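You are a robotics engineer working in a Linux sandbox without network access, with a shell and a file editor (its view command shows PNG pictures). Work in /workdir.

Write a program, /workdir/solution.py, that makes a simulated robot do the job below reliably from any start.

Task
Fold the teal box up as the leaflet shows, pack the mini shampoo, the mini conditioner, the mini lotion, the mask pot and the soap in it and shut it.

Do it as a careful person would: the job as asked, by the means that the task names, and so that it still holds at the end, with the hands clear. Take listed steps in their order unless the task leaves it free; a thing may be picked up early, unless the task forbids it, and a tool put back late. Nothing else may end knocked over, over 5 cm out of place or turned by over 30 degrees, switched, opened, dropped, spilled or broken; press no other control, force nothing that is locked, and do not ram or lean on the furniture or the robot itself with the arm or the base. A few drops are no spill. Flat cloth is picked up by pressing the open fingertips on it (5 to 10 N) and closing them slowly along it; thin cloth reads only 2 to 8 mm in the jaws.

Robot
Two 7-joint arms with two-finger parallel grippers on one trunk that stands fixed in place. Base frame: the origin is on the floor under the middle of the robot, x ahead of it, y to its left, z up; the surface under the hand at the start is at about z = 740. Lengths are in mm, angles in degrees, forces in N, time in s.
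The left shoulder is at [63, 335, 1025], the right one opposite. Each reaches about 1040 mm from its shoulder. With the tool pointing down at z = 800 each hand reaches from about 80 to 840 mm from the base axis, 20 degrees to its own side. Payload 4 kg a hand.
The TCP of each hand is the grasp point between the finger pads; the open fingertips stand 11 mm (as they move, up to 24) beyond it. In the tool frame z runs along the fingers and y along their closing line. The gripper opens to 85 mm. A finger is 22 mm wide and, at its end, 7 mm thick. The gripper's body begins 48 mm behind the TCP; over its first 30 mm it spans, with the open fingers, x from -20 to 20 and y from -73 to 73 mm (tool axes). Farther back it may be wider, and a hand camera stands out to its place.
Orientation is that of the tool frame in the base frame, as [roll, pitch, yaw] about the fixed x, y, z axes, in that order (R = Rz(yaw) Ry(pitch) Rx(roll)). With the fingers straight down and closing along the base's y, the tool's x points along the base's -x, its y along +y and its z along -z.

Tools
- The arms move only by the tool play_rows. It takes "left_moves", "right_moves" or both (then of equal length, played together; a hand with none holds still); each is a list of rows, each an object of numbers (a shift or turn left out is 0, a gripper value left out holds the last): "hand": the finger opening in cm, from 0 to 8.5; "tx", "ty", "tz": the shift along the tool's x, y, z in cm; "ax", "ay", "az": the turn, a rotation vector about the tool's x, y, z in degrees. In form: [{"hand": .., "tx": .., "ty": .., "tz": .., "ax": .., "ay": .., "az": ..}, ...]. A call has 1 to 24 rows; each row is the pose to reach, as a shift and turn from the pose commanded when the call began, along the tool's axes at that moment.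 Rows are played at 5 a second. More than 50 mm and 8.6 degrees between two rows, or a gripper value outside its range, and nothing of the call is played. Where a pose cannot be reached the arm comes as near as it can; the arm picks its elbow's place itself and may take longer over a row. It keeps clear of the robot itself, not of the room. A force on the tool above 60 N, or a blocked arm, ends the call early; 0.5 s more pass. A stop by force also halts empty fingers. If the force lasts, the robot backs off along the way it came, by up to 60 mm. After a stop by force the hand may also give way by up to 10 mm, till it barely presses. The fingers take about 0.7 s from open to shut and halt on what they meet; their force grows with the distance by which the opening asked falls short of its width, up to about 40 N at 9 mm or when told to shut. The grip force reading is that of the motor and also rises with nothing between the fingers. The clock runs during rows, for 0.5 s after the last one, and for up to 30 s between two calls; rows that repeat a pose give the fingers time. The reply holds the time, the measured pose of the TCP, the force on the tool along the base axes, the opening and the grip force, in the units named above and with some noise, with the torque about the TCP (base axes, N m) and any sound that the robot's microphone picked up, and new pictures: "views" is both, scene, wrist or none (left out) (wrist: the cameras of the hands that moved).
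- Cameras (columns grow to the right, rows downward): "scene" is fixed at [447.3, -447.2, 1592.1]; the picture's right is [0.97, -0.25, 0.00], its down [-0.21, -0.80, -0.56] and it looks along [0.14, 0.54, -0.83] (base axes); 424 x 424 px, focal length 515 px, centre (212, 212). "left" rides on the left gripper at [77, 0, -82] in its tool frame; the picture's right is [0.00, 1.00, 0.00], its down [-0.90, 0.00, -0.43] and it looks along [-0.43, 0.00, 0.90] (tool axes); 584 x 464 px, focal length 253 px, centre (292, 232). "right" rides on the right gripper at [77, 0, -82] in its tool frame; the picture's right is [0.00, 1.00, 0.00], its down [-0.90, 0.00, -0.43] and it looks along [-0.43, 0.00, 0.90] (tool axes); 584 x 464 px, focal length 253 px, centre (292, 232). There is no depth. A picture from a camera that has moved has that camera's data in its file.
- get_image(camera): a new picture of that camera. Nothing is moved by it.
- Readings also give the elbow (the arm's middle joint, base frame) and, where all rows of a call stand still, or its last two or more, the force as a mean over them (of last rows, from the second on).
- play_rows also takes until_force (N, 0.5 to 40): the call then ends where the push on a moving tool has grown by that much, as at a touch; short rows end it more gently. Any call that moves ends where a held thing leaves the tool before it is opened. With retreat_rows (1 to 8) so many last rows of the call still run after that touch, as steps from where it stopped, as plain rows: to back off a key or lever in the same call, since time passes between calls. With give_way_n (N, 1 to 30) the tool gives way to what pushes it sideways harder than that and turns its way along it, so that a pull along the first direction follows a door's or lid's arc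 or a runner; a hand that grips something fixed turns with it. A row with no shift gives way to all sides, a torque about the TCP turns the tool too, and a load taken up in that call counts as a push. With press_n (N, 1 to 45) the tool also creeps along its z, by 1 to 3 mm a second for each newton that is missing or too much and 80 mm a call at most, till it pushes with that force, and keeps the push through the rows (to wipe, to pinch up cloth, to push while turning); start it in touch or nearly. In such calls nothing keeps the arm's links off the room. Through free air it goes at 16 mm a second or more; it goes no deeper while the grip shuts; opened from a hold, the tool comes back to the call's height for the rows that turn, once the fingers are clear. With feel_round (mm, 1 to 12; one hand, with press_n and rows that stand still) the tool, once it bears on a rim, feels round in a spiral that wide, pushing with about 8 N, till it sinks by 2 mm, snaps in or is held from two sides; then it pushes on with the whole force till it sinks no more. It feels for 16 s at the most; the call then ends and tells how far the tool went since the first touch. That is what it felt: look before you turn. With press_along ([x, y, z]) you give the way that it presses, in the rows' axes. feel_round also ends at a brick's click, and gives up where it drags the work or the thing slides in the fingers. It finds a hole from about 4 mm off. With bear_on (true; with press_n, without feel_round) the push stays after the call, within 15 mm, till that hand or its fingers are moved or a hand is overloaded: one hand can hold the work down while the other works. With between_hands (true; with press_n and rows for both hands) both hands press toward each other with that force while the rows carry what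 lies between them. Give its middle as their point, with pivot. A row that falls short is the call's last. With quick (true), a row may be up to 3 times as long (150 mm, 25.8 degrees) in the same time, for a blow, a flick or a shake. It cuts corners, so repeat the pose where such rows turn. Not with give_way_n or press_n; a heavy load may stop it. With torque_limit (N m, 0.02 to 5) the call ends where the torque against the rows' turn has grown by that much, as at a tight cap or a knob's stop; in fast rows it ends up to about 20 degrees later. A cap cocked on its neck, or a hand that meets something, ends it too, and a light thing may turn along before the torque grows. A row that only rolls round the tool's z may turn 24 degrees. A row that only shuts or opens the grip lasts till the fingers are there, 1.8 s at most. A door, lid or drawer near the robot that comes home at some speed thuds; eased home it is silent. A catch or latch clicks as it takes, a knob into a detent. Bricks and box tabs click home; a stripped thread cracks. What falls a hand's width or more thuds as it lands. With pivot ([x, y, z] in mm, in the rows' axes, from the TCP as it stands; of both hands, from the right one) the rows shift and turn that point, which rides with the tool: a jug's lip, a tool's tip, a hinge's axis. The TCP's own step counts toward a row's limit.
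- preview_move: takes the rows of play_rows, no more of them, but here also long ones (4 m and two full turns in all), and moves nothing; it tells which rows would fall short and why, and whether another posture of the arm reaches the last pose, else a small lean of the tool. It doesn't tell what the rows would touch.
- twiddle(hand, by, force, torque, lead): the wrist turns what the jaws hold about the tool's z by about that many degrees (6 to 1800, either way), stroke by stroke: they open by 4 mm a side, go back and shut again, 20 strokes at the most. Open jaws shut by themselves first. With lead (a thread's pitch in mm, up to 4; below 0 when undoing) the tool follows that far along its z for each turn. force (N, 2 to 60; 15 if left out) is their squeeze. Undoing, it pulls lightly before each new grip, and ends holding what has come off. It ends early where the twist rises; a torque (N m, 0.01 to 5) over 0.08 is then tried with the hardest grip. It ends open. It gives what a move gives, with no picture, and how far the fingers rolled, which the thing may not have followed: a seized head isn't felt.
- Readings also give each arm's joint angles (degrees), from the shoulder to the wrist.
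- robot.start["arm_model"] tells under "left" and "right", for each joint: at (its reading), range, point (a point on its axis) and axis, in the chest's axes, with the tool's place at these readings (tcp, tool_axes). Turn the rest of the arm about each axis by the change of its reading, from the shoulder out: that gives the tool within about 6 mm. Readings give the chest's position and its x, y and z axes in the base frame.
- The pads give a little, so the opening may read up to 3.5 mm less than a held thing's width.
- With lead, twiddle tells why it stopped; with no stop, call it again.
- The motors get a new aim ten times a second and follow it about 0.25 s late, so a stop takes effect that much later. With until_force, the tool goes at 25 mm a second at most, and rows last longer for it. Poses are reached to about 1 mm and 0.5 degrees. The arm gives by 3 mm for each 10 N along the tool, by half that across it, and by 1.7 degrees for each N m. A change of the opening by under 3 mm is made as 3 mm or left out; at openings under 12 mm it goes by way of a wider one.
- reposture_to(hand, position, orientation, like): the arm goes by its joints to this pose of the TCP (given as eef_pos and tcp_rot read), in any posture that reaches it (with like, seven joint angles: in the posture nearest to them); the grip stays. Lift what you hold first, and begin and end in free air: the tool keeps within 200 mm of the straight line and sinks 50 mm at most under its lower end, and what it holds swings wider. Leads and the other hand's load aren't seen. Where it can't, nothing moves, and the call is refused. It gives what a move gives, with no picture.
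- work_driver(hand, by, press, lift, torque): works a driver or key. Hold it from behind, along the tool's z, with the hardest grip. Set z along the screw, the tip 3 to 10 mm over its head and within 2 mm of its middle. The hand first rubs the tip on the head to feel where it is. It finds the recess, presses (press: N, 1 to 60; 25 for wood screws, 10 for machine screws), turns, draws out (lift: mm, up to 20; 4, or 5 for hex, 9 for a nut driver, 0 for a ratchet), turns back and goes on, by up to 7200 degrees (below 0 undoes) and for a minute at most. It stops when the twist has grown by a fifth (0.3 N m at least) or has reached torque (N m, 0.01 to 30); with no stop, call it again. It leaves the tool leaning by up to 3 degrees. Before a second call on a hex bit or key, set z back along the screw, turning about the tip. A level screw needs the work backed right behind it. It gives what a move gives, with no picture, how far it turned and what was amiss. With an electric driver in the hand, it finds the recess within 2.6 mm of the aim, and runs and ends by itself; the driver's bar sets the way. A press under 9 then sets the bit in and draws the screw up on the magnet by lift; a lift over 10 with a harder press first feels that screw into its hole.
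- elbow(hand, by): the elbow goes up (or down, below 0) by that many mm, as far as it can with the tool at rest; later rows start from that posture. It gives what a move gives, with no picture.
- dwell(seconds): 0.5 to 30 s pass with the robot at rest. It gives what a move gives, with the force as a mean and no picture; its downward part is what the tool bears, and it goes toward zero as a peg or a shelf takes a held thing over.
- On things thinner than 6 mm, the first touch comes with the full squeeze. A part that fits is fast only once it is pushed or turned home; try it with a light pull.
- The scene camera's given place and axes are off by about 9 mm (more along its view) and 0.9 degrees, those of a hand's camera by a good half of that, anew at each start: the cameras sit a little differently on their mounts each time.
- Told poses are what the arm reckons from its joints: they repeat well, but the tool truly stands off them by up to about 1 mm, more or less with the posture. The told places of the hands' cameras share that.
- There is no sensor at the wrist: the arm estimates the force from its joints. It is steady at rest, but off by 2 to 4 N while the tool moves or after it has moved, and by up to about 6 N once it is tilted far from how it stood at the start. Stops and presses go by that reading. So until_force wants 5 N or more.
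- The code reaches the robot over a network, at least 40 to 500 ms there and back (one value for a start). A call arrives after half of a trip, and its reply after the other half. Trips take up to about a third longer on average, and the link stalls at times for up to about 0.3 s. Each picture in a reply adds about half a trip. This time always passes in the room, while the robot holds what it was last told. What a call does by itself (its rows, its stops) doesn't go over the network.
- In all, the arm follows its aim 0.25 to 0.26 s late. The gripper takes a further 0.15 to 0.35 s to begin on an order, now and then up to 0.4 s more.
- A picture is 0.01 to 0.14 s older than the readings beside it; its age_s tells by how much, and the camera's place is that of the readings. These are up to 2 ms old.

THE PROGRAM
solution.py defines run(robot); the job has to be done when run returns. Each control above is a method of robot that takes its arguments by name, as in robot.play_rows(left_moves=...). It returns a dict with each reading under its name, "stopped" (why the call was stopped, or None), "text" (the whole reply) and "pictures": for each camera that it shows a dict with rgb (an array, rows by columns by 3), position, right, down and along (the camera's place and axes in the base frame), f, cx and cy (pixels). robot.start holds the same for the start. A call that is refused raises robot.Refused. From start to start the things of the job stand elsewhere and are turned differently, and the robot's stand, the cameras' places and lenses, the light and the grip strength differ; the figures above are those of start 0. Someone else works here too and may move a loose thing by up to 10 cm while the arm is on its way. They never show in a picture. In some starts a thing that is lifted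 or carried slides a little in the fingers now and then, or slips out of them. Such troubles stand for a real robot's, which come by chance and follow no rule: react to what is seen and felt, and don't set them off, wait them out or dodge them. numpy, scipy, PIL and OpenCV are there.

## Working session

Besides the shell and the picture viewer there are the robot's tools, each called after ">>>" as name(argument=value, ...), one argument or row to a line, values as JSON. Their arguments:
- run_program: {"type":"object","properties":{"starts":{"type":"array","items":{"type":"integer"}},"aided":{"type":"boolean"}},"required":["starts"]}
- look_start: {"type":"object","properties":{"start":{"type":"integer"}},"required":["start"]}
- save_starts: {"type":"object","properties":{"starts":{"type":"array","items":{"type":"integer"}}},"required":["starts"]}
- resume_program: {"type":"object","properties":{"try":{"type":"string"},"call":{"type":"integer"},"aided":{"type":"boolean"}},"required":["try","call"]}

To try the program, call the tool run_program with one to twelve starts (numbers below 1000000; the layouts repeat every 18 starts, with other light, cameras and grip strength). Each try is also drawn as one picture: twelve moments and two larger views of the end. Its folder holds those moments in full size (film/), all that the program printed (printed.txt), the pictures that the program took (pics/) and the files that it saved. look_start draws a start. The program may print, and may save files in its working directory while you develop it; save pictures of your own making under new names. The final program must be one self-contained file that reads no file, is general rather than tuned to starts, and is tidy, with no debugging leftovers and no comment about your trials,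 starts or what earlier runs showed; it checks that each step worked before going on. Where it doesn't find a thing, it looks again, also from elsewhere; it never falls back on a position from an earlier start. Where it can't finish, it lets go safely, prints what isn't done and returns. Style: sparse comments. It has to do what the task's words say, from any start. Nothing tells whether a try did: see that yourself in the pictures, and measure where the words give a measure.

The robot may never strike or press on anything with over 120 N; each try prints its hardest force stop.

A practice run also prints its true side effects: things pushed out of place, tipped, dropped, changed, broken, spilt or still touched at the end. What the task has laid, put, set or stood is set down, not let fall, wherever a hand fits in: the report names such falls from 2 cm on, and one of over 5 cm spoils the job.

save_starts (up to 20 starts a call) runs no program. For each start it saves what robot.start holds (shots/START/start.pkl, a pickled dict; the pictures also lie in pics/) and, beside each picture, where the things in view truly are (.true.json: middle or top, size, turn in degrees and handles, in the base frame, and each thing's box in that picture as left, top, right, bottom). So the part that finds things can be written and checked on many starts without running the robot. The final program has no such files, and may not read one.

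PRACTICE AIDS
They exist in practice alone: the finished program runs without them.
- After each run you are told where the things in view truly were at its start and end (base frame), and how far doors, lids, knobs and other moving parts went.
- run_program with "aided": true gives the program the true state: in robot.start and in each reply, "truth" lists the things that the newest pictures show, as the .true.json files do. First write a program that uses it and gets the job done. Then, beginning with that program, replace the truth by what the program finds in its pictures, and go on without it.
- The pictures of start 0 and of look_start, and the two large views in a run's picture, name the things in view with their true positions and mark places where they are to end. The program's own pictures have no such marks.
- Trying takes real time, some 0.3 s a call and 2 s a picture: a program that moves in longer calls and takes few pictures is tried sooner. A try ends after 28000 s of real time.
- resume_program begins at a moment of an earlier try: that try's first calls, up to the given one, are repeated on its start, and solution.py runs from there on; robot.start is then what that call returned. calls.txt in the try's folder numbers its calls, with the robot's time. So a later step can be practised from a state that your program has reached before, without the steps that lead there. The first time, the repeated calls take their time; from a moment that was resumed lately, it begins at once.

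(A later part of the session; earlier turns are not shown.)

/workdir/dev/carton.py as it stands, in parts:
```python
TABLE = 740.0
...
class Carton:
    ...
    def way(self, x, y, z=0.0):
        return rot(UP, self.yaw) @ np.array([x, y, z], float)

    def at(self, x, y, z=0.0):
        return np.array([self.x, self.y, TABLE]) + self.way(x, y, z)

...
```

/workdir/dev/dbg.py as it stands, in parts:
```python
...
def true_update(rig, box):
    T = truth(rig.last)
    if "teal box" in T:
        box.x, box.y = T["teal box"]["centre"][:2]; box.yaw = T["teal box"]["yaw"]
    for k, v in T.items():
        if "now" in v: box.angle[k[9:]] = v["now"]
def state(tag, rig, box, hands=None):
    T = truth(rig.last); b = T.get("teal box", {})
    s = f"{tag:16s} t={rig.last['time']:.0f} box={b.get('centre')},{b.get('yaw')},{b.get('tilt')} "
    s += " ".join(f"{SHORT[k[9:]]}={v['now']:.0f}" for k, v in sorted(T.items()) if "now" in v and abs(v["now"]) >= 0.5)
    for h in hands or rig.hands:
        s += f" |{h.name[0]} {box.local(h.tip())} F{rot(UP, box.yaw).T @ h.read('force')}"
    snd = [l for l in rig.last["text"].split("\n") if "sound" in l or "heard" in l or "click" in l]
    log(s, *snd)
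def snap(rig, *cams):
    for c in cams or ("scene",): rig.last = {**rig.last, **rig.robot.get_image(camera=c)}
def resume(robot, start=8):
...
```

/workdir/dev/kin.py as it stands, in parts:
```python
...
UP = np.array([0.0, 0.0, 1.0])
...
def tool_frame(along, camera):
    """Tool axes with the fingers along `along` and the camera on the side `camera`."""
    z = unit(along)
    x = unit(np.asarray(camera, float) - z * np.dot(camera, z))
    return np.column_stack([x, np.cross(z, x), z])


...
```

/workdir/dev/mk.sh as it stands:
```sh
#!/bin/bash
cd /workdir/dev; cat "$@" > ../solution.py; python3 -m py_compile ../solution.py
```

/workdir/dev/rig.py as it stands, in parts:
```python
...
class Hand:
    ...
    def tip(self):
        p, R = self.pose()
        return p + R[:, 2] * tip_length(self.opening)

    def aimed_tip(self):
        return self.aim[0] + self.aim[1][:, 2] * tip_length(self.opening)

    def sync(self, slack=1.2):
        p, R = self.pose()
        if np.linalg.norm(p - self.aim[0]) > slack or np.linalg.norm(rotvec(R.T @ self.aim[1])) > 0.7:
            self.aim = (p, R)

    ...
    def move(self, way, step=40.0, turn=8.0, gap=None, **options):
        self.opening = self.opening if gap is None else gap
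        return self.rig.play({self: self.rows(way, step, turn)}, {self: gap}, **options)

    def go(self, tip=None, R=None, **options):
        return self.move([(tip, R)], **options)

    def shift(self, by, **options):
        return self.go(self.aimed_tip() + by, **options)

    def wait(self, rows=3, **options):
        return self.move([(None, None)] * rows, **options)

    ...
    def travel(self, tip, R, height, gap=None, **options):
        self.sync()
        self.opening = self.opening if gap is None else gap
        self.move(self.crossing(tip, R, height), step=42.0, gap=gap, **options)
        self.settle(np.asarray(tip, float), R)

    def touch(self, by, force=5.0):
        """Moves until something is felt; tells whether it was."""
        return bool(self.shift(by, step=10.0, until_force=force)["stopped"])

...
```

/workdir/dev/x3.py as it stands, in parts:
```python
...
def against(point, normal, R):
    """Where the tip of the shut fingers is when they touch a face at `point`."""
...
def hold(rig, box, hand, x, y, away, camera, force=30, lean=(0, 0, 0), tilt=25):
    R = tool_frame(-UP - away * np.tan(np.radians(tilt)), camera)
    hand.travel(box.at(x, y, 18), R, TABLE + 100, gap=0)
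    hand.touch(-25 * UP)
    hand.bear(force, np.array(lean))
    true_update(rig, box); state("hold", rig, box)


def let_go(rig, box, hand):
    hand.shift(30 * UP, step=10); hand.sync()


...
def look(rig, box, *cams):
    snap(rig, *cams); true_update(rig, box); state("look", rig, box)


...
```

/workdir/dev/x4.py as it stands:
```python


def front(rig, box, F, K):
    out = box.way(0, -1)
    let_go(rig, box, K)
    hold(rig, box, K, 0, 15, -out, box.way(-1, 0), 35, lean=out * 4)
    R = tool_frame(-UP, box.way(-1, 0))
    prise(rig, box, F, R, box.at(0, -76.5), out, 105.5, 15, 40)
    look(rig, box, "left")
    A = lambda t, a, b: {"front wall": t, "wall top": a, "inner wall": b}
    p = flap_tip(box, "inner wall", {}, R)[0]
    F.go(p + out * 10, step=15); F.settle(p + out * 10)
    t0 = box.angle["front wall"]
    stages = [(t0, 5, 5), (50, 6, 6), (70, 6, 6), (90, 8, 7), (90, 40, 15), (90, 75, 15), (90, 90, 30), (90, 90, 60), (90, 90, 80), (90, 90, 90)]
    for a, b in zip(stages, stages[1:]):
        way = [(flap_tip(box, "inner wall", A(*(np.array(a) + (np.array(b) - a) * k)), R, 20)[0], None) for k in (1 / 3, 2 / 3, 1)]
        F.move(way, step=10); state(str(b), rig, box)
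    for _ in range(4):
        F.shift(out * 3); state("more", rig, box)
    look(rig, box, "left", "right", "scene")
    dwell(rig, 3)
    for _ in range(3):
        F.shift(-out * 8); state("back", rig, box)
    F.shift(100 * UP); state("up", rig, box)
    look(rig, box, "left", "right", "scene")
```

```bash
cd /workdir; d=$(ls -d runs/* | tail -1); echo $d; cat $d/log.txt | cut -c1-250; tail -3 $d/calls.txt
```

```text
runs/014_start8
['stopped', 'text', 'time', 'left_eef_pos', 'left_tcp_rot', 'left_force', 'left_ft_torque', 'left_finger_gap', 'left_grip_force', 'left_joint angles', 'left_elbow', 'right_eef_pos', 'right_tcp_rot', 'right_force', 'right_still pressing with', 'right_
resume           t=200 box=[461.0, 74.0, 741.0],178.0,0 lbe=79 lfe=80 ls=78 rbe=78 rfe=79 rs=76 |l [  -0.2 -200.4  150.8] F[-0.   0.3 -0.6] |r [-1.1 40.4  3.5] F[-0.1  2.1 24.5]
look             t=200 box=[461.0, 74.0, 741.0],178.0,0 lbe=79 lfe=80 ls=78 rbe=78 rfe=79 rs=76 |l [  -0.2 -200.4  150.8] F[-0.   0.3 -0.6] |r [-1.1 40.4  3.5] F[-0.1  2.1 24.5]
hold             t=208 box=[461.0, 74.0, 741.0],178.0,0 lbe=79 lfe=79 ls=78 rbe=78 rfe=79 rs=76 |l [  -0.1 -200.3  151. ] F[0.7 0.8 0.1] |r [-1.3 14.4  3.3] F[ 0.8  5.6 34.5]
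pressed          t=213 box=[461.0, 74.0, 741.0],178.0,0 lbe=79 lfe=79 ls=78 rbe=78 rs=76 |l [  -0.6 -189.    -0.1] F[  0.7 -14.2   0.9] |r [-1.4 14.3  3.3] F[ 0.8  5.7 34.6]
prised           t=217 box=[461.0, 74.0, 741.0],178.0,0 iw=-2 lbe=79 lfe=79 ls=78 rbe=78 rs=76 wt=3 |l [  -0.9 -141.8   68.9] F[ 0.2 -0.5  0.1] |r [-1.4 14.4  3.3] F[ 0.5  5.2 34.1]
free             t=218 box=[461.0, 74.0, 741.0],178.0,0 iw=-2 lbe=79 lfe=79 ls=78 rbe=78 rs=76 wt=3 |l [  -1.1 -176.5   67.8] F[ 0.6 -1.5  1. ] |r [-1.4 14.4  3.3] F[ 0.5  5.2 34.1]
look             t=218 box=[461.0, 74.0, 741.0],178.0,0 iw=-2 lbe=79 lfe=79 ls=78 rbe=78 rs=76 wt=3 |l [  -1.1 -176.5   67.8] F[ 0.6 -1.5  1. ] |r [-1.4 14.4  3.3] F[ 0.5  5.2 34.1]
(50, 6, 6)       t=223 box=[461.0, 74.0, 741.0],178.0,0 iw=-2 lbe=79 ls=78 rbe=78 rfe=79 rs=76 wt=3 |l [   0.2 -148.9   68. ] F[ 0.7  0.1 -1.8] |r [-1.4 14.3  3.3] F[ 0.7  5.5 34.9]
(70, 6, 6)       t=225 box=[461.0, 74.0, 741.0],178.0,0 iw=-2 lbe=79 lfe=79 ls=78 rbe=78 rfe=79 wt=3 |l [  -0.  -116.2   82.8] F[ 0.2 -0.7 -1.3] |r [-1.3 14.2  3.3] F[ 0.5  5.1 34.4]
(90, 8, 7)       t=226 box=[461.0, 75.0, 741.0],178.0,0 lbe=79 lfe=79 ls=78 rbe=78 rfe=79 rs=76 wt=3 |l [ -0.7 -80.3  86.5] F[ 1.9 -0.2  0.6] |r [-1.3 14.2  3.3] F[ 0.6  5.2 34.3]
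(90, 40, 15)     t=228 box=[461.0, 75.0, 741.0],178.0,0 lbe=79 lfe=79 ls=78 rbe=78 rfe=79 rs=76 wt=3 |l [  0.  -52.9  76.8] F[ 2.2 -0.9 -1.1] |r [-1.4 14.2  3.3] F[ 0.4  5.  33.9]
(90, 75, 15)     t=229 box=[461.0, 75.0, 741.0],178.0,0 lbe=79 lfe=79 ls=78 rbe=78 rfe=79 rs=76 wt=3 |l [ -0.4 -36.2  57.2] F[ 2.4 -2.1  3.9] |r [-1.4 14.2  3.2] F[ 0.9  4.8 33.7]
(90, 90, 30)     t=231 box=[461.0, 75.0, 741.0],178.0,0 lbe=79 lfe=79 ls=78 rbe=78 rfe=79 rs=76 wt=3 |l [ -3.1 -33.2  54.4] F[  8.4 -12.3  35.9] |r [-1.3 14.1  2.9] F[ 0.3  6.7 34.5]
STOP stopped in row 2 (left hand): the force on the tool passed its limit at 60 N (the readings are from after the stop) (hand on the other arm); the commanded pose is now the measured one
(90, 90, 60)     t=232 box=[462.0, 75.0, 741.0],178.0,0 lbe=79 lfe=79 ls=78 rbe=78 rfe=79 rs=76 wt=3 |l [ -5.  -36.1  49.6] F[ 3.3 -1.   2. ] |r [-2.3 14.   4.4] F[-0.7  2.7  5.7]
(90, 90, 80)     t=233 box=[462.0, 73.0, 741.0],178.0,0 iw=-2 lbe=79 lfe=79 ls=78 rbe=78 rfe=79 wt=3 |l [ -2.8 -52.6  15.2] F[-1.2 -7.3  1.8] |r [-3.  16.1  4.2] F[-0.   6.1  6.6]
(90, 90, 90)     t=235 box=[462.0, 74.0, 741.0],178.0,0 iw=-2 lbe=79 lfe=79 ls=78 rbe=78 rfe=79 wt=3 |l [ -0.6 -55.9  11.7] F[-1.  -1.9 -0.1] |r [-3.  15.2  4.5] F[-0.9  3.6  6.6]
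more             t=236 box=[463.0, 74.0, 741.0],178.0,0 iw=-2 lbe=79 lfe=79 ls=78 rbe=78 rfe=79 wt=3 |l [ -0.7 -58.2  12. ] F[-0.1 -0.1 -0.6] |r [-3.2 14.5  4.5] F[-1.3  2.5  6.2]
more             t=236 box=[463.0, 74.0, 741.0],178.0,0 iw=-2 lbe=79 lfe=79 ls=78 rbe=78 rfe=79 wt=3 |l [ -0.6 -61.9  11.8] F[ 1.   0.2 -1.3] |r [-3.2 14.5  4.6] F[-1.3  2.4  6. ]
more             t=237 box=[463.0, 74.0, 741.0],178.0,0 iw=-2 lbe=79 lfe=79 ls=78 rbe=78 rfe=79 wt=3 |l [ -1.  -64.5  12.2] F[ 1.1  0.2 -0.7] |r [-3.2 14.5  4.6] F[-1.4  2.4  5.9]
more             t=238 box=[463.0, 74.0, 741.0],178.0,0 iw=-2 lbe=79 lfe=79 ls=78 rbe=78 rfe=79 wt=3 |l [ -0.6 -68.   12.1] F[ 0.9  0.2 -1.6] |r [-3.1 14.4  4.6] F[-1.4  2.4  6. ]
look             t=238 box=[463.0, 74.0, 741.0],178.0,0 iw=-2 lbe=79 lfe=79 ls=78 rbe=78 rfe=79 rs=76 wt=3 |l [  1.4 -68.   12.1] F[ 0.9  0.2 -1.6] |r [-1.1 14.4  4.6] F[-1.4  2.4  6. ]
back             t=243 box=[463.0, 74.0, 741.0],178.0,0 iw=-1 lbe=79 lfe=79 ls=78 rbe=78 rfe=79 rs=76 wt=3 |l [  1.3 -59.4  12.4] F[-0.2 -1.6 -2.1] |r [-1.1 14.3  4.6] F[-1.5  2.2  5.9]
back             t=244 box=[463.0, 74.0, 741.0],178.0,0 iw=-1 lbe=79 lfe=79 ls=78 rbe=78 rfe=79 rs=76 wt=3 |l [  1.5 -54.9  11.3] F[ 0.7 -6.7 -2.5] |r [-1.6 15.2  4.7] F[-1.8  4.3  5.6]
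back             t=245 box=[463.0, 72.0, 741.0],178.0,0 iw=-1 lbe=79 lfe=79 ls=78 rbe=78 rfe=79 rs=76 wt=3 |l [  0.9 -50.5  11.3] F[  0.3 -12.2  -2.3] |r [-2.3 17.5  4.8] F[-1.3  9.4  5.6]
up               t=246 box=[462.0, 74.0, 741.0],178.0,0 lbe=79 lfe=79 ls=78 rbe=78 rfe=79 rs=76 wt=3 |l [  1.1 -43.  112. ] F[ 2.5  0.1 -0.5] |r [-1.5 13.7  4.9] F[-1.7  1.2  5.1]
look             t=246 box=[462.0, 74.0, 741.0],178.0,0 lbe=79 lfe=79 ls=78 rbe=78 rfe=79 rs=76 wt=3 |l [  0.1 -43.  112. ] F[ 2.5  0.1 -0.5] |r [-2.5 13.7  4.9] F[-1.7  1.2  5.1]
143 246.1 s get_image
144 246.2 s get_image
145 246.4 s get_image
```

```bash
cd /workdir; sed -n 103,125p runs/014_start8/calls.txt | cut -c1-200; head -1 runs/014_start8/log.txt
```

```text
103 199.6 s dwell
104 199.7 s get_image
105 199.8 s get_image
106 200.0 s get_image
107 200.2 s get_image
108 201.5 s play_rows
109 203.1 s play_rows
110 204.6 s play_rows
111 206.0 s play_rows
112 207.0 s play_rows
113 208.0 s play_rows
114 209.4 s play_rows
115 210.8 s play_rows
116 211.8 s play_rows
117 213.2 s play_rows
118 216.8 s play_rows
119 218.2 s play_rows
120 218.2 s get_image
121 219.9 s play_rows
122 222.7 s play_rows
123 224.7 s play_rows
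124 226.5 s play_rows
125 227.9 s play_rows
['stopped', 'text', 'time', 'left_eef_pos', 'left_tcp_rot', 'left_force', 'left_ft_torque', 'left_finger_gap', 'left_grip_force', 'left_joint angles', 'left_elbow', 'right_eef_pos', 'right_tcp_rot', 'right_force', 'right_still pressing with', 'right_ft_torque', 'right_finger_gap', 'right_grip_force', 'right_joint angles', 'right_elbow', 'chest position', 'chest axes', 'taken', 'truth', 'pictures', 'arm_model']
```

```bash
cd /workdir/dev; cat > r.py <<'EOF'


def run(robot):
    rig, box = resume(robot)
    F, K = rig.left, rig.right
    snap(rig, "right"); snap(rig, "left")
    out = box.way(0, -1); R = F.aim[1]
    along = list(R.T @ -out)
    F.wait(4, press_n=15, press_along=along); state("pressed", rig, box)
    for k in range(16):
        F.move([(F.aimed_tip() + UP * (1.5 if k < 6 else 3), None)], press_n=15, press_along=along); state("up", rig, box, [F])
        if k in (2, 6): snap(rig, "right"); snap(rig, "left")
EOF
./mk.sh kin.py rig.py carton.py dbg.py x3.py x4.py r.py
```

```text
(no output)
```

>>> resume_program(
  try="014_start8",
  call=116,
  aided=true,
)

```text
start 8: the program ran to its end; ended at 229 s after 27 calls; force stops 0; side effects: gift pack is still touched; gift pack inner is still touched; picture: runs/015_start8/film.png
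truly, at the start (base frame, mm): teal box middle [466.0, 74.0, 741.0], turned 177.0 degrees; mini shampoo middle [488.0, 313.0, 750.0], turned 100.0 degrees; teal box inside top [466.0, 72.0, 743.0], turned 177.0 degrees; mini conditioner middle [642.0, 406.0, 750.0], turned 118.0 degrees; mini lotion middle [642.0, -330.0, 750.0], turned 2.0 degrees; mask pot middle [451.0, 391.0, 751.0], turned 144.0 degrees; soap middle [347.0, -370.0, 750.0], turned -76.0 degrees; teal box left lid wing middle [587.0, -135.0, 741.0], turned to 0.0 degrees (shut 90.0, open 0.0); teal box lid middle [456.0, -125.0, 741.0], turned to 0.0 degrees (shut 90.0, open 0.0); teal box lid flap middle [451.0, -218.0, 741.0], turned to 0.0 degrees (shut 90.0, open 0.0); teal box inner wall middle [474.0, 233.0, 741.0], turned to -0.0 degrees (shut 90.0, open 0.0); teal box back wall middle [461.0, -29.0, 741.0], turned to -0.0 degrees (shut 90.0, open 0.0); teal box left back ear middle [603.0, -35.0, 741.0], turned to 0.0 degrees (shut 90.0, open 0.0); teal box wall top middle [473.0, 205.0, 741.0], turned to -0.0 degrees (shut 90.0, open 0.0); teal box front wall middle [471.0, 176.0, 741.0], turned to -0.0 degrees (shut 90.0, open 0.0); teal box right front ear middle [329.0, 183.0, 741.0], turned to -0.0 degrees (shut 90.0, open 0.0)
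truly, at the end (base frame, mm): teal box middle [461.0, 74.0, 741.0], turned 178.0 degrees; mini shampoo middle [488.0, 313.0, 750.0], turned 100.0 degrees; teal box inside top [461.0, 72.0, 743.0], turned 178.0 degrees; mini conditioner middle [642.0, 406.0, 750.0], turned 118.0 degrees; mask pot middle [451.0, 391.0, 751.0], turned 144.0 degrees; soap middle [347.0, -370.0, 750.0], turned -76.0 degrees; teal box inner wall middle [467.0, 227.0, 768.0], turned to 13.4 degrees (shut 90.0, open 0.0); teal box wall top middle [466.0, 204.0, 751.0], turned to 14.1 degrees (shut 90.0, open 0.0); teal box back wall middle [457.0, -28.0, 741.0], turned to 0.1 degrees (shut 90.0, open 0.0); teal box front wall middle [465.0, 176.0, 746.0], turned to 9.3 degrees (shut 90.0, open 0.0); teal box left back ear middle [552.0, -8.0, 772.0], turned to 79.0 degrees (shut 90.0, open 0.0); teal box right back ear middle [363.0, -1.0, 773.0], turned to 77.8 degrees (shut 90.0, open 0.0); teal box left side middle [583.0, 69.0, 767.0], turned to 78.0 degrees (shut 90.0, open 0.0); teal box right side middle [339.0, 79.0, 766.0], turned to 76.2 degrees (shut 90.0, open 0.0); teal box left front ear middle [558.0, 149.0, 772.0], turned to 79.4 degrees (shut 90.0, open 0.0); teal box right front ear middle [370.0, 157.0, 773.0], turned to 78.9 degrees (shut 90.0, open 0.0)
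truly, parts that move: teal box left lid wing turns from 90 (shut) to 0 (open) degrees: 0 at the start, 0 to 0 on the way, 0 at the end; teal box lid turns from 90 (shut) to 0 (open) degrees: 0 at the start, -0.1 to 0 on the way, -0 at the end; teal box lid flap turns from 90 (shut) to 0 (open) degrees: 0 at the start, 0 to 0 on the way, 0 at the end; teal box inner wall turns from 90 (shut) to 0 (open) degrees: -0 at the start, -0 to 13.4 on the way, 13.4 at the end; teal box back wall turns from 90 (shut) to 0 (open) degrees: -0 at the start, -0 to 0.1 on the way, 0.1 at the end; teal box left back ear turns from 90 (shut) to 0 (open) degrees: 0 at the start, 0 to 79 on the way, 79 at the end; teal box wall top turns from 90 (shut) to 0 (open) degrees: -0 at the start, -0 to 14.1 on the way, 14.1 at the end; teal box front wall turns from 90 (shut) to 0 (open) degrees: -0 at the start, -0 to 9.3 on the way, 9.3 at the end
```

```bash
cd /workdir; d=$(ls -d runs/* | tail -1); echo $d; cat $d/log.txt | cut -c1-250; ls $d/pics
```

```text
runs/015_start8
['stopped', 'text', 'time', 'left_eef_pos', 'left_tcp_rot', 'left_force', 'left_ft_torque', 'left_finger_gap', 'left_grip_force', 'left_joint angles', 'left_elbow', 'right_eef_pos', 'right_tcp_rot', 'right_force', 'right_still pressing with', 'right_
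resume           t=213 box=[461.0, 74.0, 741.0],178.0,0 lbe=79 lfe=79 ls=78 rbe=78 rfe=79 rs=76 |l [  -0.7 -190.     0.2] F[ 0.5 -5.1  0.2] |r [-1.1 14.2  3.4] F[ 0.7  5.5 34.5]
pressed          t=215 box=[461.0, 74.0, 741.0],178.0,0 lbe=79 lfe=79 ls=78 rbe=78 rfe=79 rs=76 |l [  -0.7 -188.7    0.2] F[  0.8 -15.3   0.5] |r [-1.1 14.2  3.4] F[ 0.7  5.6 34.5]
up               t=216 box=[461.0, 74.0, 741.0],178.0,0 lbe=79 lfe=79 ls=78 rbe=78 rfe=79 rs=76 |l [  -0.6 -188.7    0.7] F[  0.1 -14.1  -0.7]
up               t=217 box=[461.0, 74.0, 741.0],178.0,0 iw=1 lbe=79 lfe=79 ls=78 rbe=78 rfe=79 rs=76 wt=1 |l [  -0.6 -188.5    2.7] F[ -0.1 -15.   -0.8]
up               t=218 box=[461.0, 74.0, 741.0],178.0,0 fw=1 iw=1 lbe=79 lfe=79 ls=78 rbe=78 rfe=79 rs=76 wt=1 |l [  -0.6 -188.5    3.9] F[ -0.1 -13.8  -1. ]
up               t=219 box=[461.0, 74.0, 741.0],178.0,0 fw=1 iw=2 lbe=79 lfe=79 ls=78 rbe=78 rfe=79 rs=76 wt=2 |l [  -0.8 -188.4    5.8] F[ -0.2 -14.2  -0.7]
up               t=220 box=[461.0, 74.0, 741.0],178.0,0 fw=1 iw=3 lbe=79 lfe=79 ls=78 rbe=78 rfe=79 rs=76 wt=3 |l [  -0.6 -188.1    7.4] F[  0.7 -14.4  -0.7]
up               t=220 box=[461.0, 74.0, 741.0],178.0,0 fw=1 iw=4 lbe=79 lfe=79 ls=78 rbe=78 rfe=79 rs=76 wt=4 |l [  -0.9 -187.8    9.1] F[  0.9 -15.2   0. ]
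up               t=221 box=[461.0, 74.0, 741.0],178.0,0 fw=2 iw=4 lbe=79 lfe=79 ls=78 rbe=78 rfe=79 rs=76 wt=5 |l [  -0.7 -187.5   11.6] F[  0.7 -13.7  -1. ]
up               t=222 box=[461.0, 74.0, 741.0],178.0,0 fw=3 iw=6 lbe=79 lfe=79 ls=78 rbe=78 rfe=79 rs=76 wt=6 |l [  -0.7 -187.    15.4] F[  0.5 -13.5  -1. ]
up               t=223 box=[461.0, 74.0, 741.0],178.0,0 fw=3 iw=7 lbe=79 lfe=79 ls=78 rbe=78 rfe=79 rs=76 wt=7 |l [  -0.7 -186.3   18. ] F[  0.1 -13.8   0. ]
up               t=224 box=[461.0, 74.0, 741.0],178.0,0 fw=4 iw=8 lbe=79 lfe=79 ls=78 rbe=78 rfe=79 rs=76 wt=8 |l [  -0.8 -185.6   21.6] F[  0.9 -12.4   0.6]
up               t=225 box=[461.0, 74.0, 741.0],178.0,0 fw=5 iw=9 lbe=79 lfe=79 ls=78 rbe=78 rfe=79 rs=76 wt=9 |l [  -0.8 -184.6   24.6] F[  0.7 -12.7   0.7]
up               t=226 box=[461.0, 74.0, 741.0],178.0,0 fw=6 iw=10 lbe=79 lfe=79 ls=78 rbe=78 rfe=79 rs=76 wt=10 |l [  -0.9 -183.3   27.7] F[  0.3 -12.    0.9]
up               t=226 box=[461.0, 74.0, 741.0],178.0,0 fw=6 iw=11 lbe=79 lfe=79 ls=78 rbe=78 rfe=79 rs=76 wt=11 |l [  -0.8 -182.1   31.1] F[ -0.2 -12.    1.5]
up               t=227 box=[461.0, 74.0, 741.0],178.0,0 fw=7 iw=12 lbe=79 lfe=79 ls=78 rbe=78 rfe=79 rs=76 wt=12 |l [  -0.8 -180.6   34.3] F[ -0.2 -11.5   1.2]
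up               t=228 box=[461.0, 74.0, 741.0],178.0,0 fw=8 iw=13 lbe=79 lfe=79 ls=78 rbe=78 rfe=79 rs=76 wt=13 |l [  -0.7 -179.4   36.7] F[  1.2 -11.3   1.2]
up               t=229 box=[461.0, 74.0, 741.0],178.0,0 fw=9 iw=13 lbe=79 lfe=79 ls=78 rbe=78 rfe=79 rs=76 wt=14 |l [  -0.8 -177.5   40.2] F[  1.6 -10.8   1.1]
148_left.json
148_left.png
149_right.json
149_right.png
150_scene.json
150_scene.png
151_right.json
151_right.png
152_left.json
152_left.png
157_right.json
157_right.png
158_left.json
158_left.png
163_right.json
163_right.png
164_left.json
164_left.png
```

```bash
cd /workdir/dev; tail -2 ../runs/015_start8/calls.txt; cat > r.py <<'EOF'


def run(robot):
    rig, box = resume(robot)
    F, K = rig.left, rig.right
    snap(rig, "right"); snap(rig, "left")
    out = box.way(0, -1); R = F.aim[1]
    along = list(R.T @ -out)
    F.wait(4, press_n=15, press_along=along); state("pressed", rig, box)
    for k in range(13):
        F.move([(F.aimed_tip() + UP * 3, None)], press_n=15, press_along=along); state("up", rig, box, [F])
    for k in range(14):
        F.shift(-out * 3 + UP * (2 if k < 8 else 1)); state("in", rig, box, [F])
    snap(rig, "right"); snap(rig, "left")
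    for k in range(6):
        F.shift(out * 8 - UP * 3); state("out", rig, box, [F])
    F.shift(out * 30); state("out", rig, box, [F])
EOF
./mk.sh kin.py rig.py carton.py dbg.py x3.py x4.py r.py
```

```text
142 227.9 s play_rows
143 228.8 s play_rows
```

>>> resume_program(
  try="014_start8",
  call=116,
  aided=true,
)

```text
start 8: the program ran to its end; ended at 244 s after 43 calls; force stops 0; side effects: gift pack is still touched; picture: runs/016_start8/film.png
truly, at the start (base frame, mm): teal box middle [466.0, 74.0, 741.0], turned 177.0 degrees; mini shampoo middle [488.0, 313.0, 750.0], turned 100.0 degrees; teal box inside top [466.0, 72.0, 743.0], turned 177.0 degrees; mini conditioner middle [642.0, 406.0, 750.0], turned 118.0 degrees; mini lotion middle [642.0, -330.0, 750.0], turned 2.0 degrees; mask pot middle [451.0, 391.0, 751.0], turned 144.0 degrees; soap middle [347.0, -370.0, 750.0], turned -76.0 degrees; teal box left lid wing middle [587.0, -135.0, 741.0], turned to 0.0 degrees (shut 90.0, open 0.0); teal box lid middle [456.0, -125.0, 741.0], turned to 0.0 degrees (shut 90.0, open 0.0); teal box lid flap middle [451.0, -218.0, 741.0], turned to 0.0 degrees (shut 90.0, open 0.0); teal box inner wall middle [474.0, 233.0, 741.0], turned to -0.0 degrees (shut 90.0, open 0.0); teal box back wall middle [461.0, -29.0, 741.0], turned to -0.0 degrees (shut 90.0, open 0.0); teal box left back ear middle [603.0, -35.0, 741.0], turned to 0.0 degrees (shut 90.0, open 0.0); teal box wall top middle [473.0, 205.0, 741.0], turned to -0.0 degrees (shut 90.0, open 0.0); teal box front wall middle [471.0, 176.0, 741.0], turned to -0.0 degrees (shut 90.0, open 0.0); teal box right front ear middle [329.0, 183.0, 741.0], turned to -0.0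 degrees (shut 90.0, open 0.0)
truly, at the end (base frame, mm): teal box middle [461.0, 74.0, 741.0], turned 178.0 degrees; mini shampoo middle [488.0, 313.0, 750.0], turned 100.0 degrees; teal box inside top [461.0, 73.0, 743.0], turned 178.0 degrees; mini conditioner middle [642.0, 406.0, 750.0], turned 118.0 degrees; mini lotion middle [642.0, -330.0, 750.0], turned 2.0 degrees; mask pot middle [451.0, 391.0, 751.0], turned 144.0 degrees; soap middle [347.0, -370.0, 750.0], turned -76.0 degrees; teal box inner wall middle [468.0, 232.0, 752.0], turned to -1.5 degrees (shut 90.0, open 0.0); teal box back wall middle [457.0, -28.0, 741.0], turned to 0.1 degrees (shut 90.0, open 0.0); teal box wall top middle [466.0, 205.0, 743.0], turned to 18.4 degrees (shut 90.0, open 0.0); teal box left back ear middle [552.0, -8.0, 772.0], turned to 79.0 degrees (shut 90.0, open 0.0); teal box right back ear middle [363.0, -1.0, 773.0], turned to 77.8 degrees (shut 90.0, open 0.0); teal box front wall middle [465.0, 177.0, 742.0], turned to 0.7 degrees (shut 90.0, open 0.0); teal box left side middle [583.0, 69.0, 767.0], turned to 78.0 degrees (shut 90.0, open 0.0); teal box right side middle [339.0, 79.0, 766.0], turned to 76.2 degrees (shut 90.0, open 0.0); teal box left front ear middle [558.0, 149.0, 772.0], turned to 79.4 degrees (shut 90.0, open 0.0)
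truly, parts that move: teal box left lid wing turns from 90 (shut) to 0 (open) degrees: 0 at the start, 0 to 0 on the way, 0 at the end; teal box lid turns from 90 (shut) to 0 (open) degrees: 0 at the start, 0 to 0 on the way, 0 at the end; teal box lid flap turns from 90 (shut) to 0 (open) degrees: 0 at the start, 0 to 0 on the way, 0 at the end; teal box inner wall turns from 90 (shut) to 0 (open) degrees: -0 at the start, -1.5 to 14.8 on the way, -1.5 at the end; teal box back wall turns from 90 (shut) to 0 (open) degrees: -0 at the start, -0 to 0.1 on the way, 0.1 at the end; teal box left back ear turns from 90 (shut) to 0 (open) degrees: 0 at the start, 0 to 79 on the way, 79 at the end; teal box wall top turns from 90 (shut) to 0 (open) degrees: -0 at the start, -0 to 46.7 on the way, 18.4 at the end; teal box front wall turns from 90 (shut) to 0 (open) degrees: -0 at the start, -0 to 8.7 on the way, 0.7 at the end
```

```bash
cd /workdir; d=$(ls -d runs/* | tail -1); echo $d; cat $d/log.txt | cut -c1-250 | sed 's/lbe=.*rs=76//'; ls $d/pics
```

```text
runs/016_start8
['stopped', 'text', 'time', 'left_eef_pos', 'left_tcp_rot', 'left_force', 'left_ft_torque', 'left_finger_gap', 'left_grip_force', 'left_joint angles', 'left_elbow', 'right_eef_pos', 'right_tcp_rot', 'right_force', 'right_still pressing with', 'right_
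resume           t=213 box=[461.0, 74.0, 741.0],178.0,0  |l [  -0.7 -190.     0.2] F[ 0.5 -5.1  0.2] |r [-1.1 14.2  3.4] F[ 0.7  5.5 34.5]
pressed          t=215 box=[461.0, 74.0, 741.0],178.0,0  |l [  -0.7 -188.9    0.2] F[  0.8 -15.3   0.5] |r [-1.1 14.2  3.4] F[ 0.7  5.6 34.5]
up               t=216 box=[461.0, 74.0, 741.0],178.0,0 fw=0 iw=1  wt=1 |l [  -0.7 -188.7    2.9] F[  0.4 -13.5  -0.3]
up               t=217 box=[461.0, 74.0, 741.0],178.0,0 fw=1 iw=2  wt=2 |l [  -0.6 -188.4    5.9] F[ -0.3 -14.2  -0.5]
up               t=218 box=[461.0, 74.0, 741.0],178.0,0 fw=1 iw=4  wt=4 |l [  -0.6 -188.     9.1] F[  0.7 -13.9  -0.1]
up               t=218 box=[461.0, 74.0, 741.0],178.0,0 fw=2 iw=5  wt=5 |l [  -0.7 -187.6   11.3] F[  0.2 -14.6   0.2]
up               t=219 box=[461.0, 74.0, 741.0],178.0,0 fw=2 iw=6  wt=6 |l [  -0.8 -187.2   14.8] F[ -0.8 -12.9   0.3]
up               t=220 box=[461.0, 74.0, 741.0],178.0,0 fw=3 iw=7  wt=7 |l [  -0.7 -185.9   18.8] F[ -0.  -13.3   0.4]
up               t=221 box=[461.0, 74.0, 741.0],178.0,0 fw=4 iw=8  wt=8 |l [  -0.9 -185.1   21.7] F[ -0.9 -12.5   1.2]
up               t=222 box=[461.0, 74.0, 741.0],178.0,0 fw=4 iw=9  wt=9 |l [  -0.8 -184.6   24.4] F[ -0.5 -11.7   1. ]
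up               t=222 box=[461.0, 74.0, 741.0],178.0,0 fw=5 iw=10  wt=11 |l [  -0.7 -183.2   27.3] F[ -0.3 -13.    1.4]
up               t=223 box=[461.0, 74.0, 741.0],178.0,0 fw=6 iw=11  wt=11 |l [  -1.  -182.1   30.4] F[ -0.7 -11.6   1.4]
up               t=224 box=[461.0, 74.0, 741.0],178.0,0 fw=7 iw=12  wt=12 |l [  -0.9 -180.7   33.9] F[ -0.4 -11.4   1.4]
up               t=225 box=[461.0, 74.0, 741.0],178.0,0 fw=8 iw=13  wt=14 |l [  -0.7 -179.1   37.3] F[ -0.4 -11.3   1.2]
up               t=226 box=[461.0, 74.0, 741.0],178.0,0 fw=9 iw=14  wt=15 |l [  -0.9 -177.4   39.8] F[ -0.7 -11.7   1.7]
in               t=226 box=[461.0, 74.0, 741.0],178.0,0 fw=7 iw=15  wt=21 |l [  -0.8 -174.6   42.2] F[  1.2 -11.6   2.7]
in               t=227 box=[461.0, 74.0, 741.0],178.0,0 fw=4 iw=15  wt=31 |l [  -1.  -170.3   44.4] F[ 1.1 -9.9  2.6]
in               t=228 box=[461.0, 74.0, 741.0],178.0,0 fw=1 iw=15  wt=40 |l [  -0.8 -166.    46.2] F[ 1.5 -8.9  2.8]
in               t=229 box=[461.0, 74.0, 741.0],178.0,0 fw=1 iw=15  wt=44 |l [  -1.2 -162.6   48.4] F[ 1.6 -7.4  2.6]
in               t=230 box=[461.0, 74.0, 741.0],178.0,0 fw=1 iw=15  wt=47 |l [  -1.1 -158.9   50.8] F[ 0.4 -6.8  3.1]
in               t=230 box=[461.0, 74.0, 741.0],178.0,0 fw=1 iw=-2  wt=18 |l [  -1.2 -152.    51.1] F[ 0.1 -0.9 -1. ]
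in               t=231 box=[461.0, 74.0, 741.0],178.0,0 fw=1 iw=-2  wt=18 |l [  -1.4 -149.6   53.3] F[ 0.5 -0.2 -1.5]
in               t=232 box=[461.0, 74.0, 741.0],178.0,0 fw=1 iw=-2  wt=18 |l [  -1.2 -146.4   55. ] F[ 0.9 -1.  -2.3]
in               t=233 box=[461.0, 74.0, 741.0],178.0,0 fw=1 iw=-2  wt=18 |l [  -1.1 -143.1   56.4] F[ 0.4 -1.4 -1.3]
in               t=234 box=[461.0, 74.0, 741.0],178.0,0 fw=1 iw=-2  wt=18 |l [  -1.1 -140.6   57. ] F[ 0.6 -1.1 -1.6]
in               t=235 box=[461.0, 74.0, 741.0],178.0,0 fw=1 iw=-2  wt=18 |l [  -0.7 -137.6   58.8] F[ 0.4 -1.5 -0.5]
in               t=236 box=[461.0, 74.0, 741.0],178.0,0 fw=1 iw=-2  wt=18 |l [  -0.8 -134.6   59.2] F[ 0.8 -1.6 -0.1]
in               t=237 box=[461.0, 74.0, 741.0],178.0,0 fw=1 iw=-2  wt=18 |l [  -0.9 -131.4   59.9] F[ 1.6 -1.4 -0.6]
in               t=237 box=[461.0, 74.0, 741.0],178.0,0 fw=1 iw=-2  wt=18 |l [  -0.9 -128.5   61.7] F[ 1.8 -0.6 -0.8]
out              t=239 box=[461.0, 74.0, 741.0],178.0,0 fw=1 iw=-2  wt=18 |l [  -1.4 -136.3   58.1] F[ 1.6 -0.1 -1. ]
out              t=240 box=[461.0, 74.0, 741.0],178.0,0 fw=1 iw=-2  wt=18 |l [  -1.1 -144.6   55.2] F[ 0.9 -0.2 -0.4]
out              t=240 box=[461.0, 74.0, 741.0],178.0,0 fw=1 iw=-2  wt=18 |l [  -1.  -152.4   51.3] F[ 0.3 -0.4 -0.2]
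out              t=241 box=[461.0, 74.0, 741.0],178.0,0 fw=1 iw=-2  wt=18 |l [  -1.6 -160.6   48.6] F[ 2.3 -0.1  0.4]
out              t=242 box=[461.0, 74.0, 741.0],178.0,0 fw=1 iw=-2  wt=18 |l [  -1.6 -168.3   45.4] F[ 3.2  1.  -0.1]
out              t=243 box=[461.0, 74.0, 741.0],178.0,0 fw=1 iw=-2  wt=18 |l [  -0.9 -176.5   42.5] F[ 1.4  0.  -0.7]
out              t=244 box=[461.0, 74.0, 741.0],178.0,0 fw=1 iw=-2  wt=18 |l [  -1.4 -206.1   42.5] F[ 2.4  0.2 -2. ]
149_left.json
149_left.png
150_right.json
150_right.png
151_scene.json
151_scene.png
152_right.json
152_right.png
153_left.json
153_left.png
184_right.json
184_right.png
185_left.json
185_left.png
```

```bash
cd /workdir/dev; cat > x4.py <<'EOF'


def leaning(way, degrees, camera):
    return tool_frame(-UP - way * np.tan(np.radians(degrees)), camera)


def lift_edge(rig, box, hand, R, edge, out, force, path):
    hand.travel(edge + out * 14 + 8 * UP, R, TABLE + 90, gap=0)
    hand.touch(-15 * UP)
    p = edge + out * 6; p[2] = hand.tip()[2]
    hand.go(p, step=4)
    hand.wait(4, press_n=force, press_along=list(R.T @ -out)); state("pressed", rig, box)
    p = hand.aimed_tip()
    for a, z in path:
        hand.go(p - out * a + UP * z, step=3.5); state("lift", rig, box, [hand])
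    hand.shift(out * 50, step=10); hand.sync()
    true_update(rig, box); state("free", rig, box)


def front(rig, box, F, K):
    out = box.way(0, -1)
    let_go(rig, box, K)
    hold(rig, box, K, 0, 0, -out, -out, 40, lean=out * 5, tilt=30)
    R = tool_frame(-UP, box.way(-1, 0))
    lift_edge(rig, box, F, R, box.at(0, -182.5), out, 15, [(1.3, 11), (4.3, 24), (9, 33), (14, 38), (22, 42), (32, 45)])
    look(rig, box, "left")
    R = leaning(out, 15, out)
    A = lambda t, a, b: {"front wall": t, "wall top": a, "inner wall": b}
    corner = lambda y, z: against(box.at(0, y, z), out, R)
    F.travel(corner(-192, 8), R, TABLE + 40)
    for y, z in ((-178, 9), (-165, 16), (-150, 26), (-135, 35), (-126, 36), (-127, 25), (-128, 14)):
        F.go(corner(y, z), step=6); state("curl", rig, box, [F])
    F.touch(-15 * UP); state("down", rig, box, [F])
    F.wait(4, press_n=22, press_along=list(R.T @ -out)); state("pressed", rig, box)
    p = F.aimed_tip()
    for t in (5, 10, 15, 20, 25, 30, 40, 50, 60):
        F.go(p + 51 * (-out * (1 - np.cos(np.radians(t))) + UP * np.sin(np.radians(t))) - UP * t / 8, step=3.5); state("lift", rig, box, [F])
    F.shift(out * 40, step=10); F.sync(); state("free", rig, box)
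    look(rig, box, "left", "right", "scene")
EOF
cat > r.py <<'EOF'


def run(robot):
    rig, box = resume(robot)
    F, K = rig.left, rig.right
    look(rig, box, "left")
    front(rig, box, F, K)
EOF
./mk.sh kin.py rig.py carton.py dbg.py x3.py x4.py r.py
```

```text
(no output)
```

>>> resume_program(
  try="013_start8",
  call=102,
  aided=true,
)

```text
start 8: the program ran to its end; ended at 252 s after 46 calls; force stops 0; side effects: gift pack is still touched; picture: runs/017_start8/film.png
truly, at the start (base frame, mm): teal box middle [466.0, 74.0, 741.0], turned 177.0 degrees; mini shampoo middle [488.0, 313.0, 750.0], turned 100.0 degrees; teal box inside top [466.0, 72.0, 743.0], turned 177.0 degrees; mini conditioner middle [642.0, 406.0, 750.0], turned 118.0 degrees; mini lotion middle [642.0, -330.0, 750.0], turned 2.0 degrees; mask pot middle [451.0, 391.0, 751.0], turned 144.0 degrees; soap middle [347.0, -370.0, 750.0], turned -76.0 degrees; teal box left lid wing middle [587.0, -135.0, 741.0], turned to 0.0 degrees (shut 90.0, open 0.0); teal box lid middle [456.0, -125.0, 741.0], turned to 0.0 degrees (shut 90.0, open 0.0); teal box lid flap middle [451.0, -218.0, 741.0], turned to 0.0 degrees (shut 90.0, open 0.0); teal box inner wall middle [474.0, 233.0, 741.0], turned to -0.0 degrees (shut 90.0, open 0.0); teal box back wall middle [461.0, -29.0, 741.0], turned to -0.0 degrees (shut 90.0, open 0.0); teal box left back ear middle [603.0, -35.0, 741.0], turned to 0.0 degrees (shut 90.0, open 0.0); teal box wall top middle [473.0, 205.0, 741.0], turned to -0.0 degrees (shut 90.0, open 0.0); teal box front wall middle [471.0, 176.0, 741.0], turned to -0.0 degrees (shut 90.0, open 0.0); teal box right front ear middle [329.0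, 183.0, 741.0], turned to -0.0 degrees (shut 90.0, open 0.0)
truly, at the end (base frame, mm): teal box middle [461.0, 73.0, 741.0], turned 178.0 degrees; mini shampoo middle [488.0, 313.0, 750.0], turned 100.0 degrees; teal box inside top [461.0, 71.0, 743.0], turned 178.0 degrees; mini conditioner middle [642.0, 406.0, 750.0], turned 118.0 degrees; mini lotion middle [642.0, -330.0, 750.0], turned 2.0 degrees; mask pot middle [451.0, 391.0, 751.0], turned 144.0 degrees; soap middle [347.0, -370.0, 750.0], turned -76.0 degrees; teal box inner wall middle [466.0, 203.0, 799.0], turned to 3.6 degrees (shut 90.0, open 0.0); teal box wall top middle [466.0, 194.0, 772.0], turned to 36.5 degrees (shut 90.0, open 0.0); teal box front wall middle [465.0, 171.0, 755.0], turned to 31.8 degrees (shut 90.0, open 0.0); teal box back wall middle [457.0, -29.0, 741.0], turned to 0.1 degrees (shut 90.0, open 0.0); teal box left back ear middle [553.0, -10.0, 773.0], turned to 79.0 degrees (shut 90.0, open 0.0); teal box right back ear middle [361.0, -2.0, 773.0], turned to 77.8 degrees (shut 90.0, open 0.0); teal box right front ear middle [369.0, 156.0, 774.0], turned to 79.0 degrees (shut 90.0, open 0.0); teal box left front ear middle [559.0, 147.0, 773.0], turned to 79.5 degrees (shut 90.0, open 0.0); teal box left side middle [583.0, 68.0, 766.0], turned to 76.4 degrees (shut 90.0, open 0.0)
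truly, parts that move: teal box left lid wing turns from 90 (shut) to 0 (open) degrees: 0 at the start, 0 to 0 on the way, 0 at the end; teal box lid turns from 90 (shut) to 0 (open) degrees: 0 at the start, -0.1 to 0 on the way, -0 at the end; teal box lid flap turns from 90 (shut) to 0 (open) degrees: 0 at the start, 0 to 0 on the way, 0 at the end; teal box inner wall turns from 90 (shut) to 0 (open) degrees: -0 at the start, -0 to 15.4 on the way, 3.6 at the end; teal box back wall turns from 90 (shut) to 0 (open) degrees: -0 at the start, -0 to 0.1 on the way, 0.1 at the end; teal box left back ear turns from 90 (shut) to 0 (open) degrees: 0 at the start, 0 to 79 on the way, 79 at the end; teal box wall top turns from 90 (shut) to 0 (open) degrees: -0 at the start, -0 to 75.2 on the way, 36.5 at the end; teal box front wall turns from 90 (shut) to 0 (open) degrees: -0 at the start, -0.1 to 69.9 on the way, 31.8 at the end
```

```bash
cd /workdir; d=$(ls -d runs/* | tail -1); echo $d; tail -n +2 $d/log.txt | cut -c1-250 ; tail -2 $d/calls.txt
```

```text
runs/017_start8
resume           t=200 box=[461.0, 74.0, 741.0],178.0,0 lbe=79 lfe=80 ls=78 rbe=78 rfe=79 rs=76 |l [  -0.2 -200.4  150.8] F[-0.1  0.3 -0.6] |r [-1.1 40.4  3.5] F[-0.1  1.9 24.5]
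look             t=200 box=[461.0, 74.0, 741.0],178.0,0 lbe=79 lfe=80 ls=78 rbe=78 rfe=79 rs=76 |l [  -0.2 -200.4  150.8] F[-0.1  0.3 -0.6] |r [-1.1 40.4  3.5] F[-0.1  1.9 24.5]
hold             t=210 box=[460.0, 74.0, 741.0],178.0,0 lbe=79 lfe=79 ls=78 rbe=78 rfe=79 rs=76 |l [  -0.9 -200.4  151. ] F[ 0.7 -0.4  0.3] |r [-1.3 -1.   7.9] F[ 1.5  7.1 40.3]
pressed          t=216 box=[460.0, 74.0, 741.0],178.0,0 lbe=79 lfe=79 ls=78 rbe=78 rs=76 |l [   0.2 -188.1    0.2] F[ -0.  -13.9  -1.5] |r [-1.4 -1.1  7.9] F[ 1.7  7.2 40.2]
lift             t=218 box=[460.0, 74.0, 741.0],178.0,0 fw=1 iw=4 lbe=79 lfe=79 ls=78 rbe=78 rs=76 wt=5 |l [   0.1 -187.1   10.9] F[  0.8 -14.6  -0.2]
lift             t=219 box=[460.0, 74.0, 741.0],178.0,0 fw=4 iw=10 lbe=79 lfe=79 ls=78 rbe=78 rs=76 wt=10 |l [   0.1 -183.7   24.3] F[ -0.  -12.9   1.1]
lift             t=220 box=[460.0, 74.0, 741.0],178.0,0 fw=6 iw=14 lbe=79 lfe=79 ls=78 rbe=78 rs=76 wt=14 |l [   0.3 -179.3   33.9] F[  0.4 -15.7   2.6]
lift             t=222 box=[460.0, 74.0, 741.0],178.0,0 fw=1 iw=15 lbe=79 lfe=79 ls=78 rbe=78 rs=76 wt=29 |l [   0.2 -172.5   39.4] F[  0.7 -11.4   4. ]
lift             t=223 box=[461.0, 74.0, 741.0],178.0,0 iw=15 lbe=79 lfe=79 ls=78 rbe=78 rs=76 wt=42 |l [   0.2 -163.9   45.3] F[  2.1 -11.9   8.1]
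lift             t=224 box=[461.0, 74.0, 741.0],178.0,0 iw=15 lbe=79 ls=78 rbe=78 rfe=79 rs=76 wt=54 |l [   0.2 -153.6   50.8] F[  3.  -10.8  12.7]
free             t=226 box=[461.0, 74.0, 741.0],178.0,0 iw=2 lbe=79 lfe=79 ls=78 rbe=78 rs=76 wt=24 |l [   0.8 -198.1   45.3] F[1.1 1.  0.5] |r [-0.6 -1.   7.9] F[ 1.6  7.2 40.1]
look             t=226 box=[461.0, 74.0, 741.0],178.0,0 iw=2 lbe=79 lfe=79 ls=78 rbe=78 rs=76 wt=24 |l [   0.8 -198.1   45.3] F[1.1 1.  0.5] |r [-0.6 -1.   7.9] F[ 1.6  7.2 40.1]
curl             t=231 box=[461.0, 74.0, 741.0],178.0,0 iw=2 lbe=79 lfe=79 ls=78 rbe=78 rs=76 wt=24 |l [   0.5 -188.6    3.6] F[ 0.3 -0.9  0.1]
curl             t=232 box=[461.0, 74.0, 741.0],178.0,0 fw=2 iw=5 lbe=79 lfe=79 ls=78 rbe=78 rs=76 wt=31 |l [  -0.5 -177.5   11.1] F[ 1.  -3.5  0.1]
curl             t=233 box=[461.0, 74.0, 741.0],178.0,0 fw=6 iw=9 lbe=79 lfe=79 ls=78 rbe=78 rs=76 wt=43 |l [   0.  -161.6   21.3] F[ 1.1 -5.2 -0.4]
curl             t=234 box=[461.0, 74.0, 741.0],178.0,0 fw=11 iw=12 lbe=79 lfe=79 ls=78 rbe=78 rfe=79 wt=50 |l [  -0.3 -147.1   29.9] F[ 0.8 -4.3 -0.8]
curl             t=236 box=[461.0, 74.0, 741.0],178.0,0 fw=12 iw=12 lbe=79 lfe=79 ls=78 rbe=78 rfe=79 wt=61 |l [  -0.2 -141.8   31.5] F[  2.5 -10.1   1.8]
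curl             t=237 box=[461.0, 74.0, 741.0],178.0,0 iw=12 lbe=79 lfe=79 ls=78 rbe=78 rfe=79 wt=75 |l [  -0.5 -142.    21.1] F[ 3.1 -8.8  3.1]
curl             t=238 box=[461.0, 74.0, 741.0],178.0,0 iw=8 lbe=79 lfe=79 ls=78 rbe=78 rfe=79 wt=70 |l [  -1.5 -142.8   10.2] F[ 3.7 -7.5  2.4]
down             t=239 box=[461.0, 74.0, 741.0],178.0,0 fw=5 iw=9 lbe=79 lfe=79 ls=78 rbe=78 rfe=79 wt=66 |l [  -0.4 -140.1    3.5] F[ 1.8 -2.2  0.1]
pressed          t=240 box=[461.0, 73.0, 741.0],178.0,0 fw=5 iw=8 lbe=79 lfe=79 ls=78 rbe=78 rfe=79 wt=69 |l [  -0.6 -139.4    3.2] F[  4.8 -20.8   3. ] |r [-0.8 -0.9  7.9] F[ 1.   7.3 40.2]
lift             t=241 box=[461.0, 73.0, 741.0],178.0,0 fw=8 iw=6 lbe=79 lfe=79 ls=78 rbe=78 rfe=79 wt=67 |l [  -0.7 -138.6    6.4] F[  5.6 -20.2   1.9]
lift             t=242 box=[461.0, 73.0, 741.0],178.0,0 fw=13 iw=6 lbe=79 lfe=79 ls=78 rbe=78 rfe=79 wt=63 |l [  -0.9 -137.8    9.9] F[  6.1 -18.9   1.1]
lift             t=243 box=[461.0, 73.0, 741.0],178.0,0 fw=18 iw=5 lbe=79 lfe=79 ls=78 rbe=78 rfe=79 wt=58 |l [  -0.7 -136.6   14.3] F[  3.7 -19.6   1.3]
lift             t=244 box=[461.0, 73.0, 741.0],178.0,0 fw=22 iw=5 lbe=79 lfe=79 ls=78 rbe=78 rfe=79 wt=54 |l [  -0.8 -135.    18.3] F[  3.9 -19.3   3. ]
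lift             t=245 box=[461.0, 73.0, 741.0],178.0,0 fw=35 iw=4 lbe=79 lfe=79 ls=78 rbe=78 rfe=79 wt=43 |l [  -1.4 -128.4   22.4] F[  1.9 -10.7   2.9]
lift             t=246 box=[461.0, 73.0, 741.0],178.0,0 fw=40 iw=4 lbe=79 lfe=79 ls=78 rbe=78 rfe=79 wt=39 |l [  -1.3 -124.8   25.6] F[ 1.4 -8.5  1.5]
lift             t=248 box=[461.0, 73.0, 741.0],178.0,0 fw=52 iw=4 lbe=79 lfe=79 ls=78 rbe=78 rfe=79 wt=37 |l [  -0.8 -117.3   31.3] F[ 2.  -6.  -0.8]
lift             t=249 box=[461.0, 73.0, 741.0],178.0,0 fw=59 iw=4 lbe=79 lfe=81 ls=77 rbe=78 rfe=80 wt=37 |l [  -0.7 -111.6   35.2] F[ 2.3 -4.6 -1.1]
lift             t=250 box=[461.0, 73.0, 741.0],178.0,0 fw=70 iw=4 lbe=79 lfe=84 ls=76 rbe=78 rfe=83 wt=37 |l [  -0.5 -103.4   39.6] F[ 1.  -4.  -2.8]
free             t=252 box=[461.0, 73.0, 741.0],178.0,0 fw=32 iw=4 lbe=79 lfe=80 ls=76 rbe=78 rfe=79 wt=36 |l [  -0.1 -141.3   39.4] F[-0.2  1.7 -1. ] |r [-0.9 -0.4  8. ] F[ 1.3  7.8 40.4]
look             t=252 box=[461.0, 73.0, 741.0],178.0,0 fw=32 iw=4 lbe=79 lfe=80 ls=76 rbe=78 rfe=79 wt=36 |l [  -0.  -142.3   39.4] F[-0.2  1.7 -1. ] |r [-0.8 -1.4  8. ] F[ 1.3  7.8 40.4]
147 252.0 s get_image
148 252.1 s get_image
```

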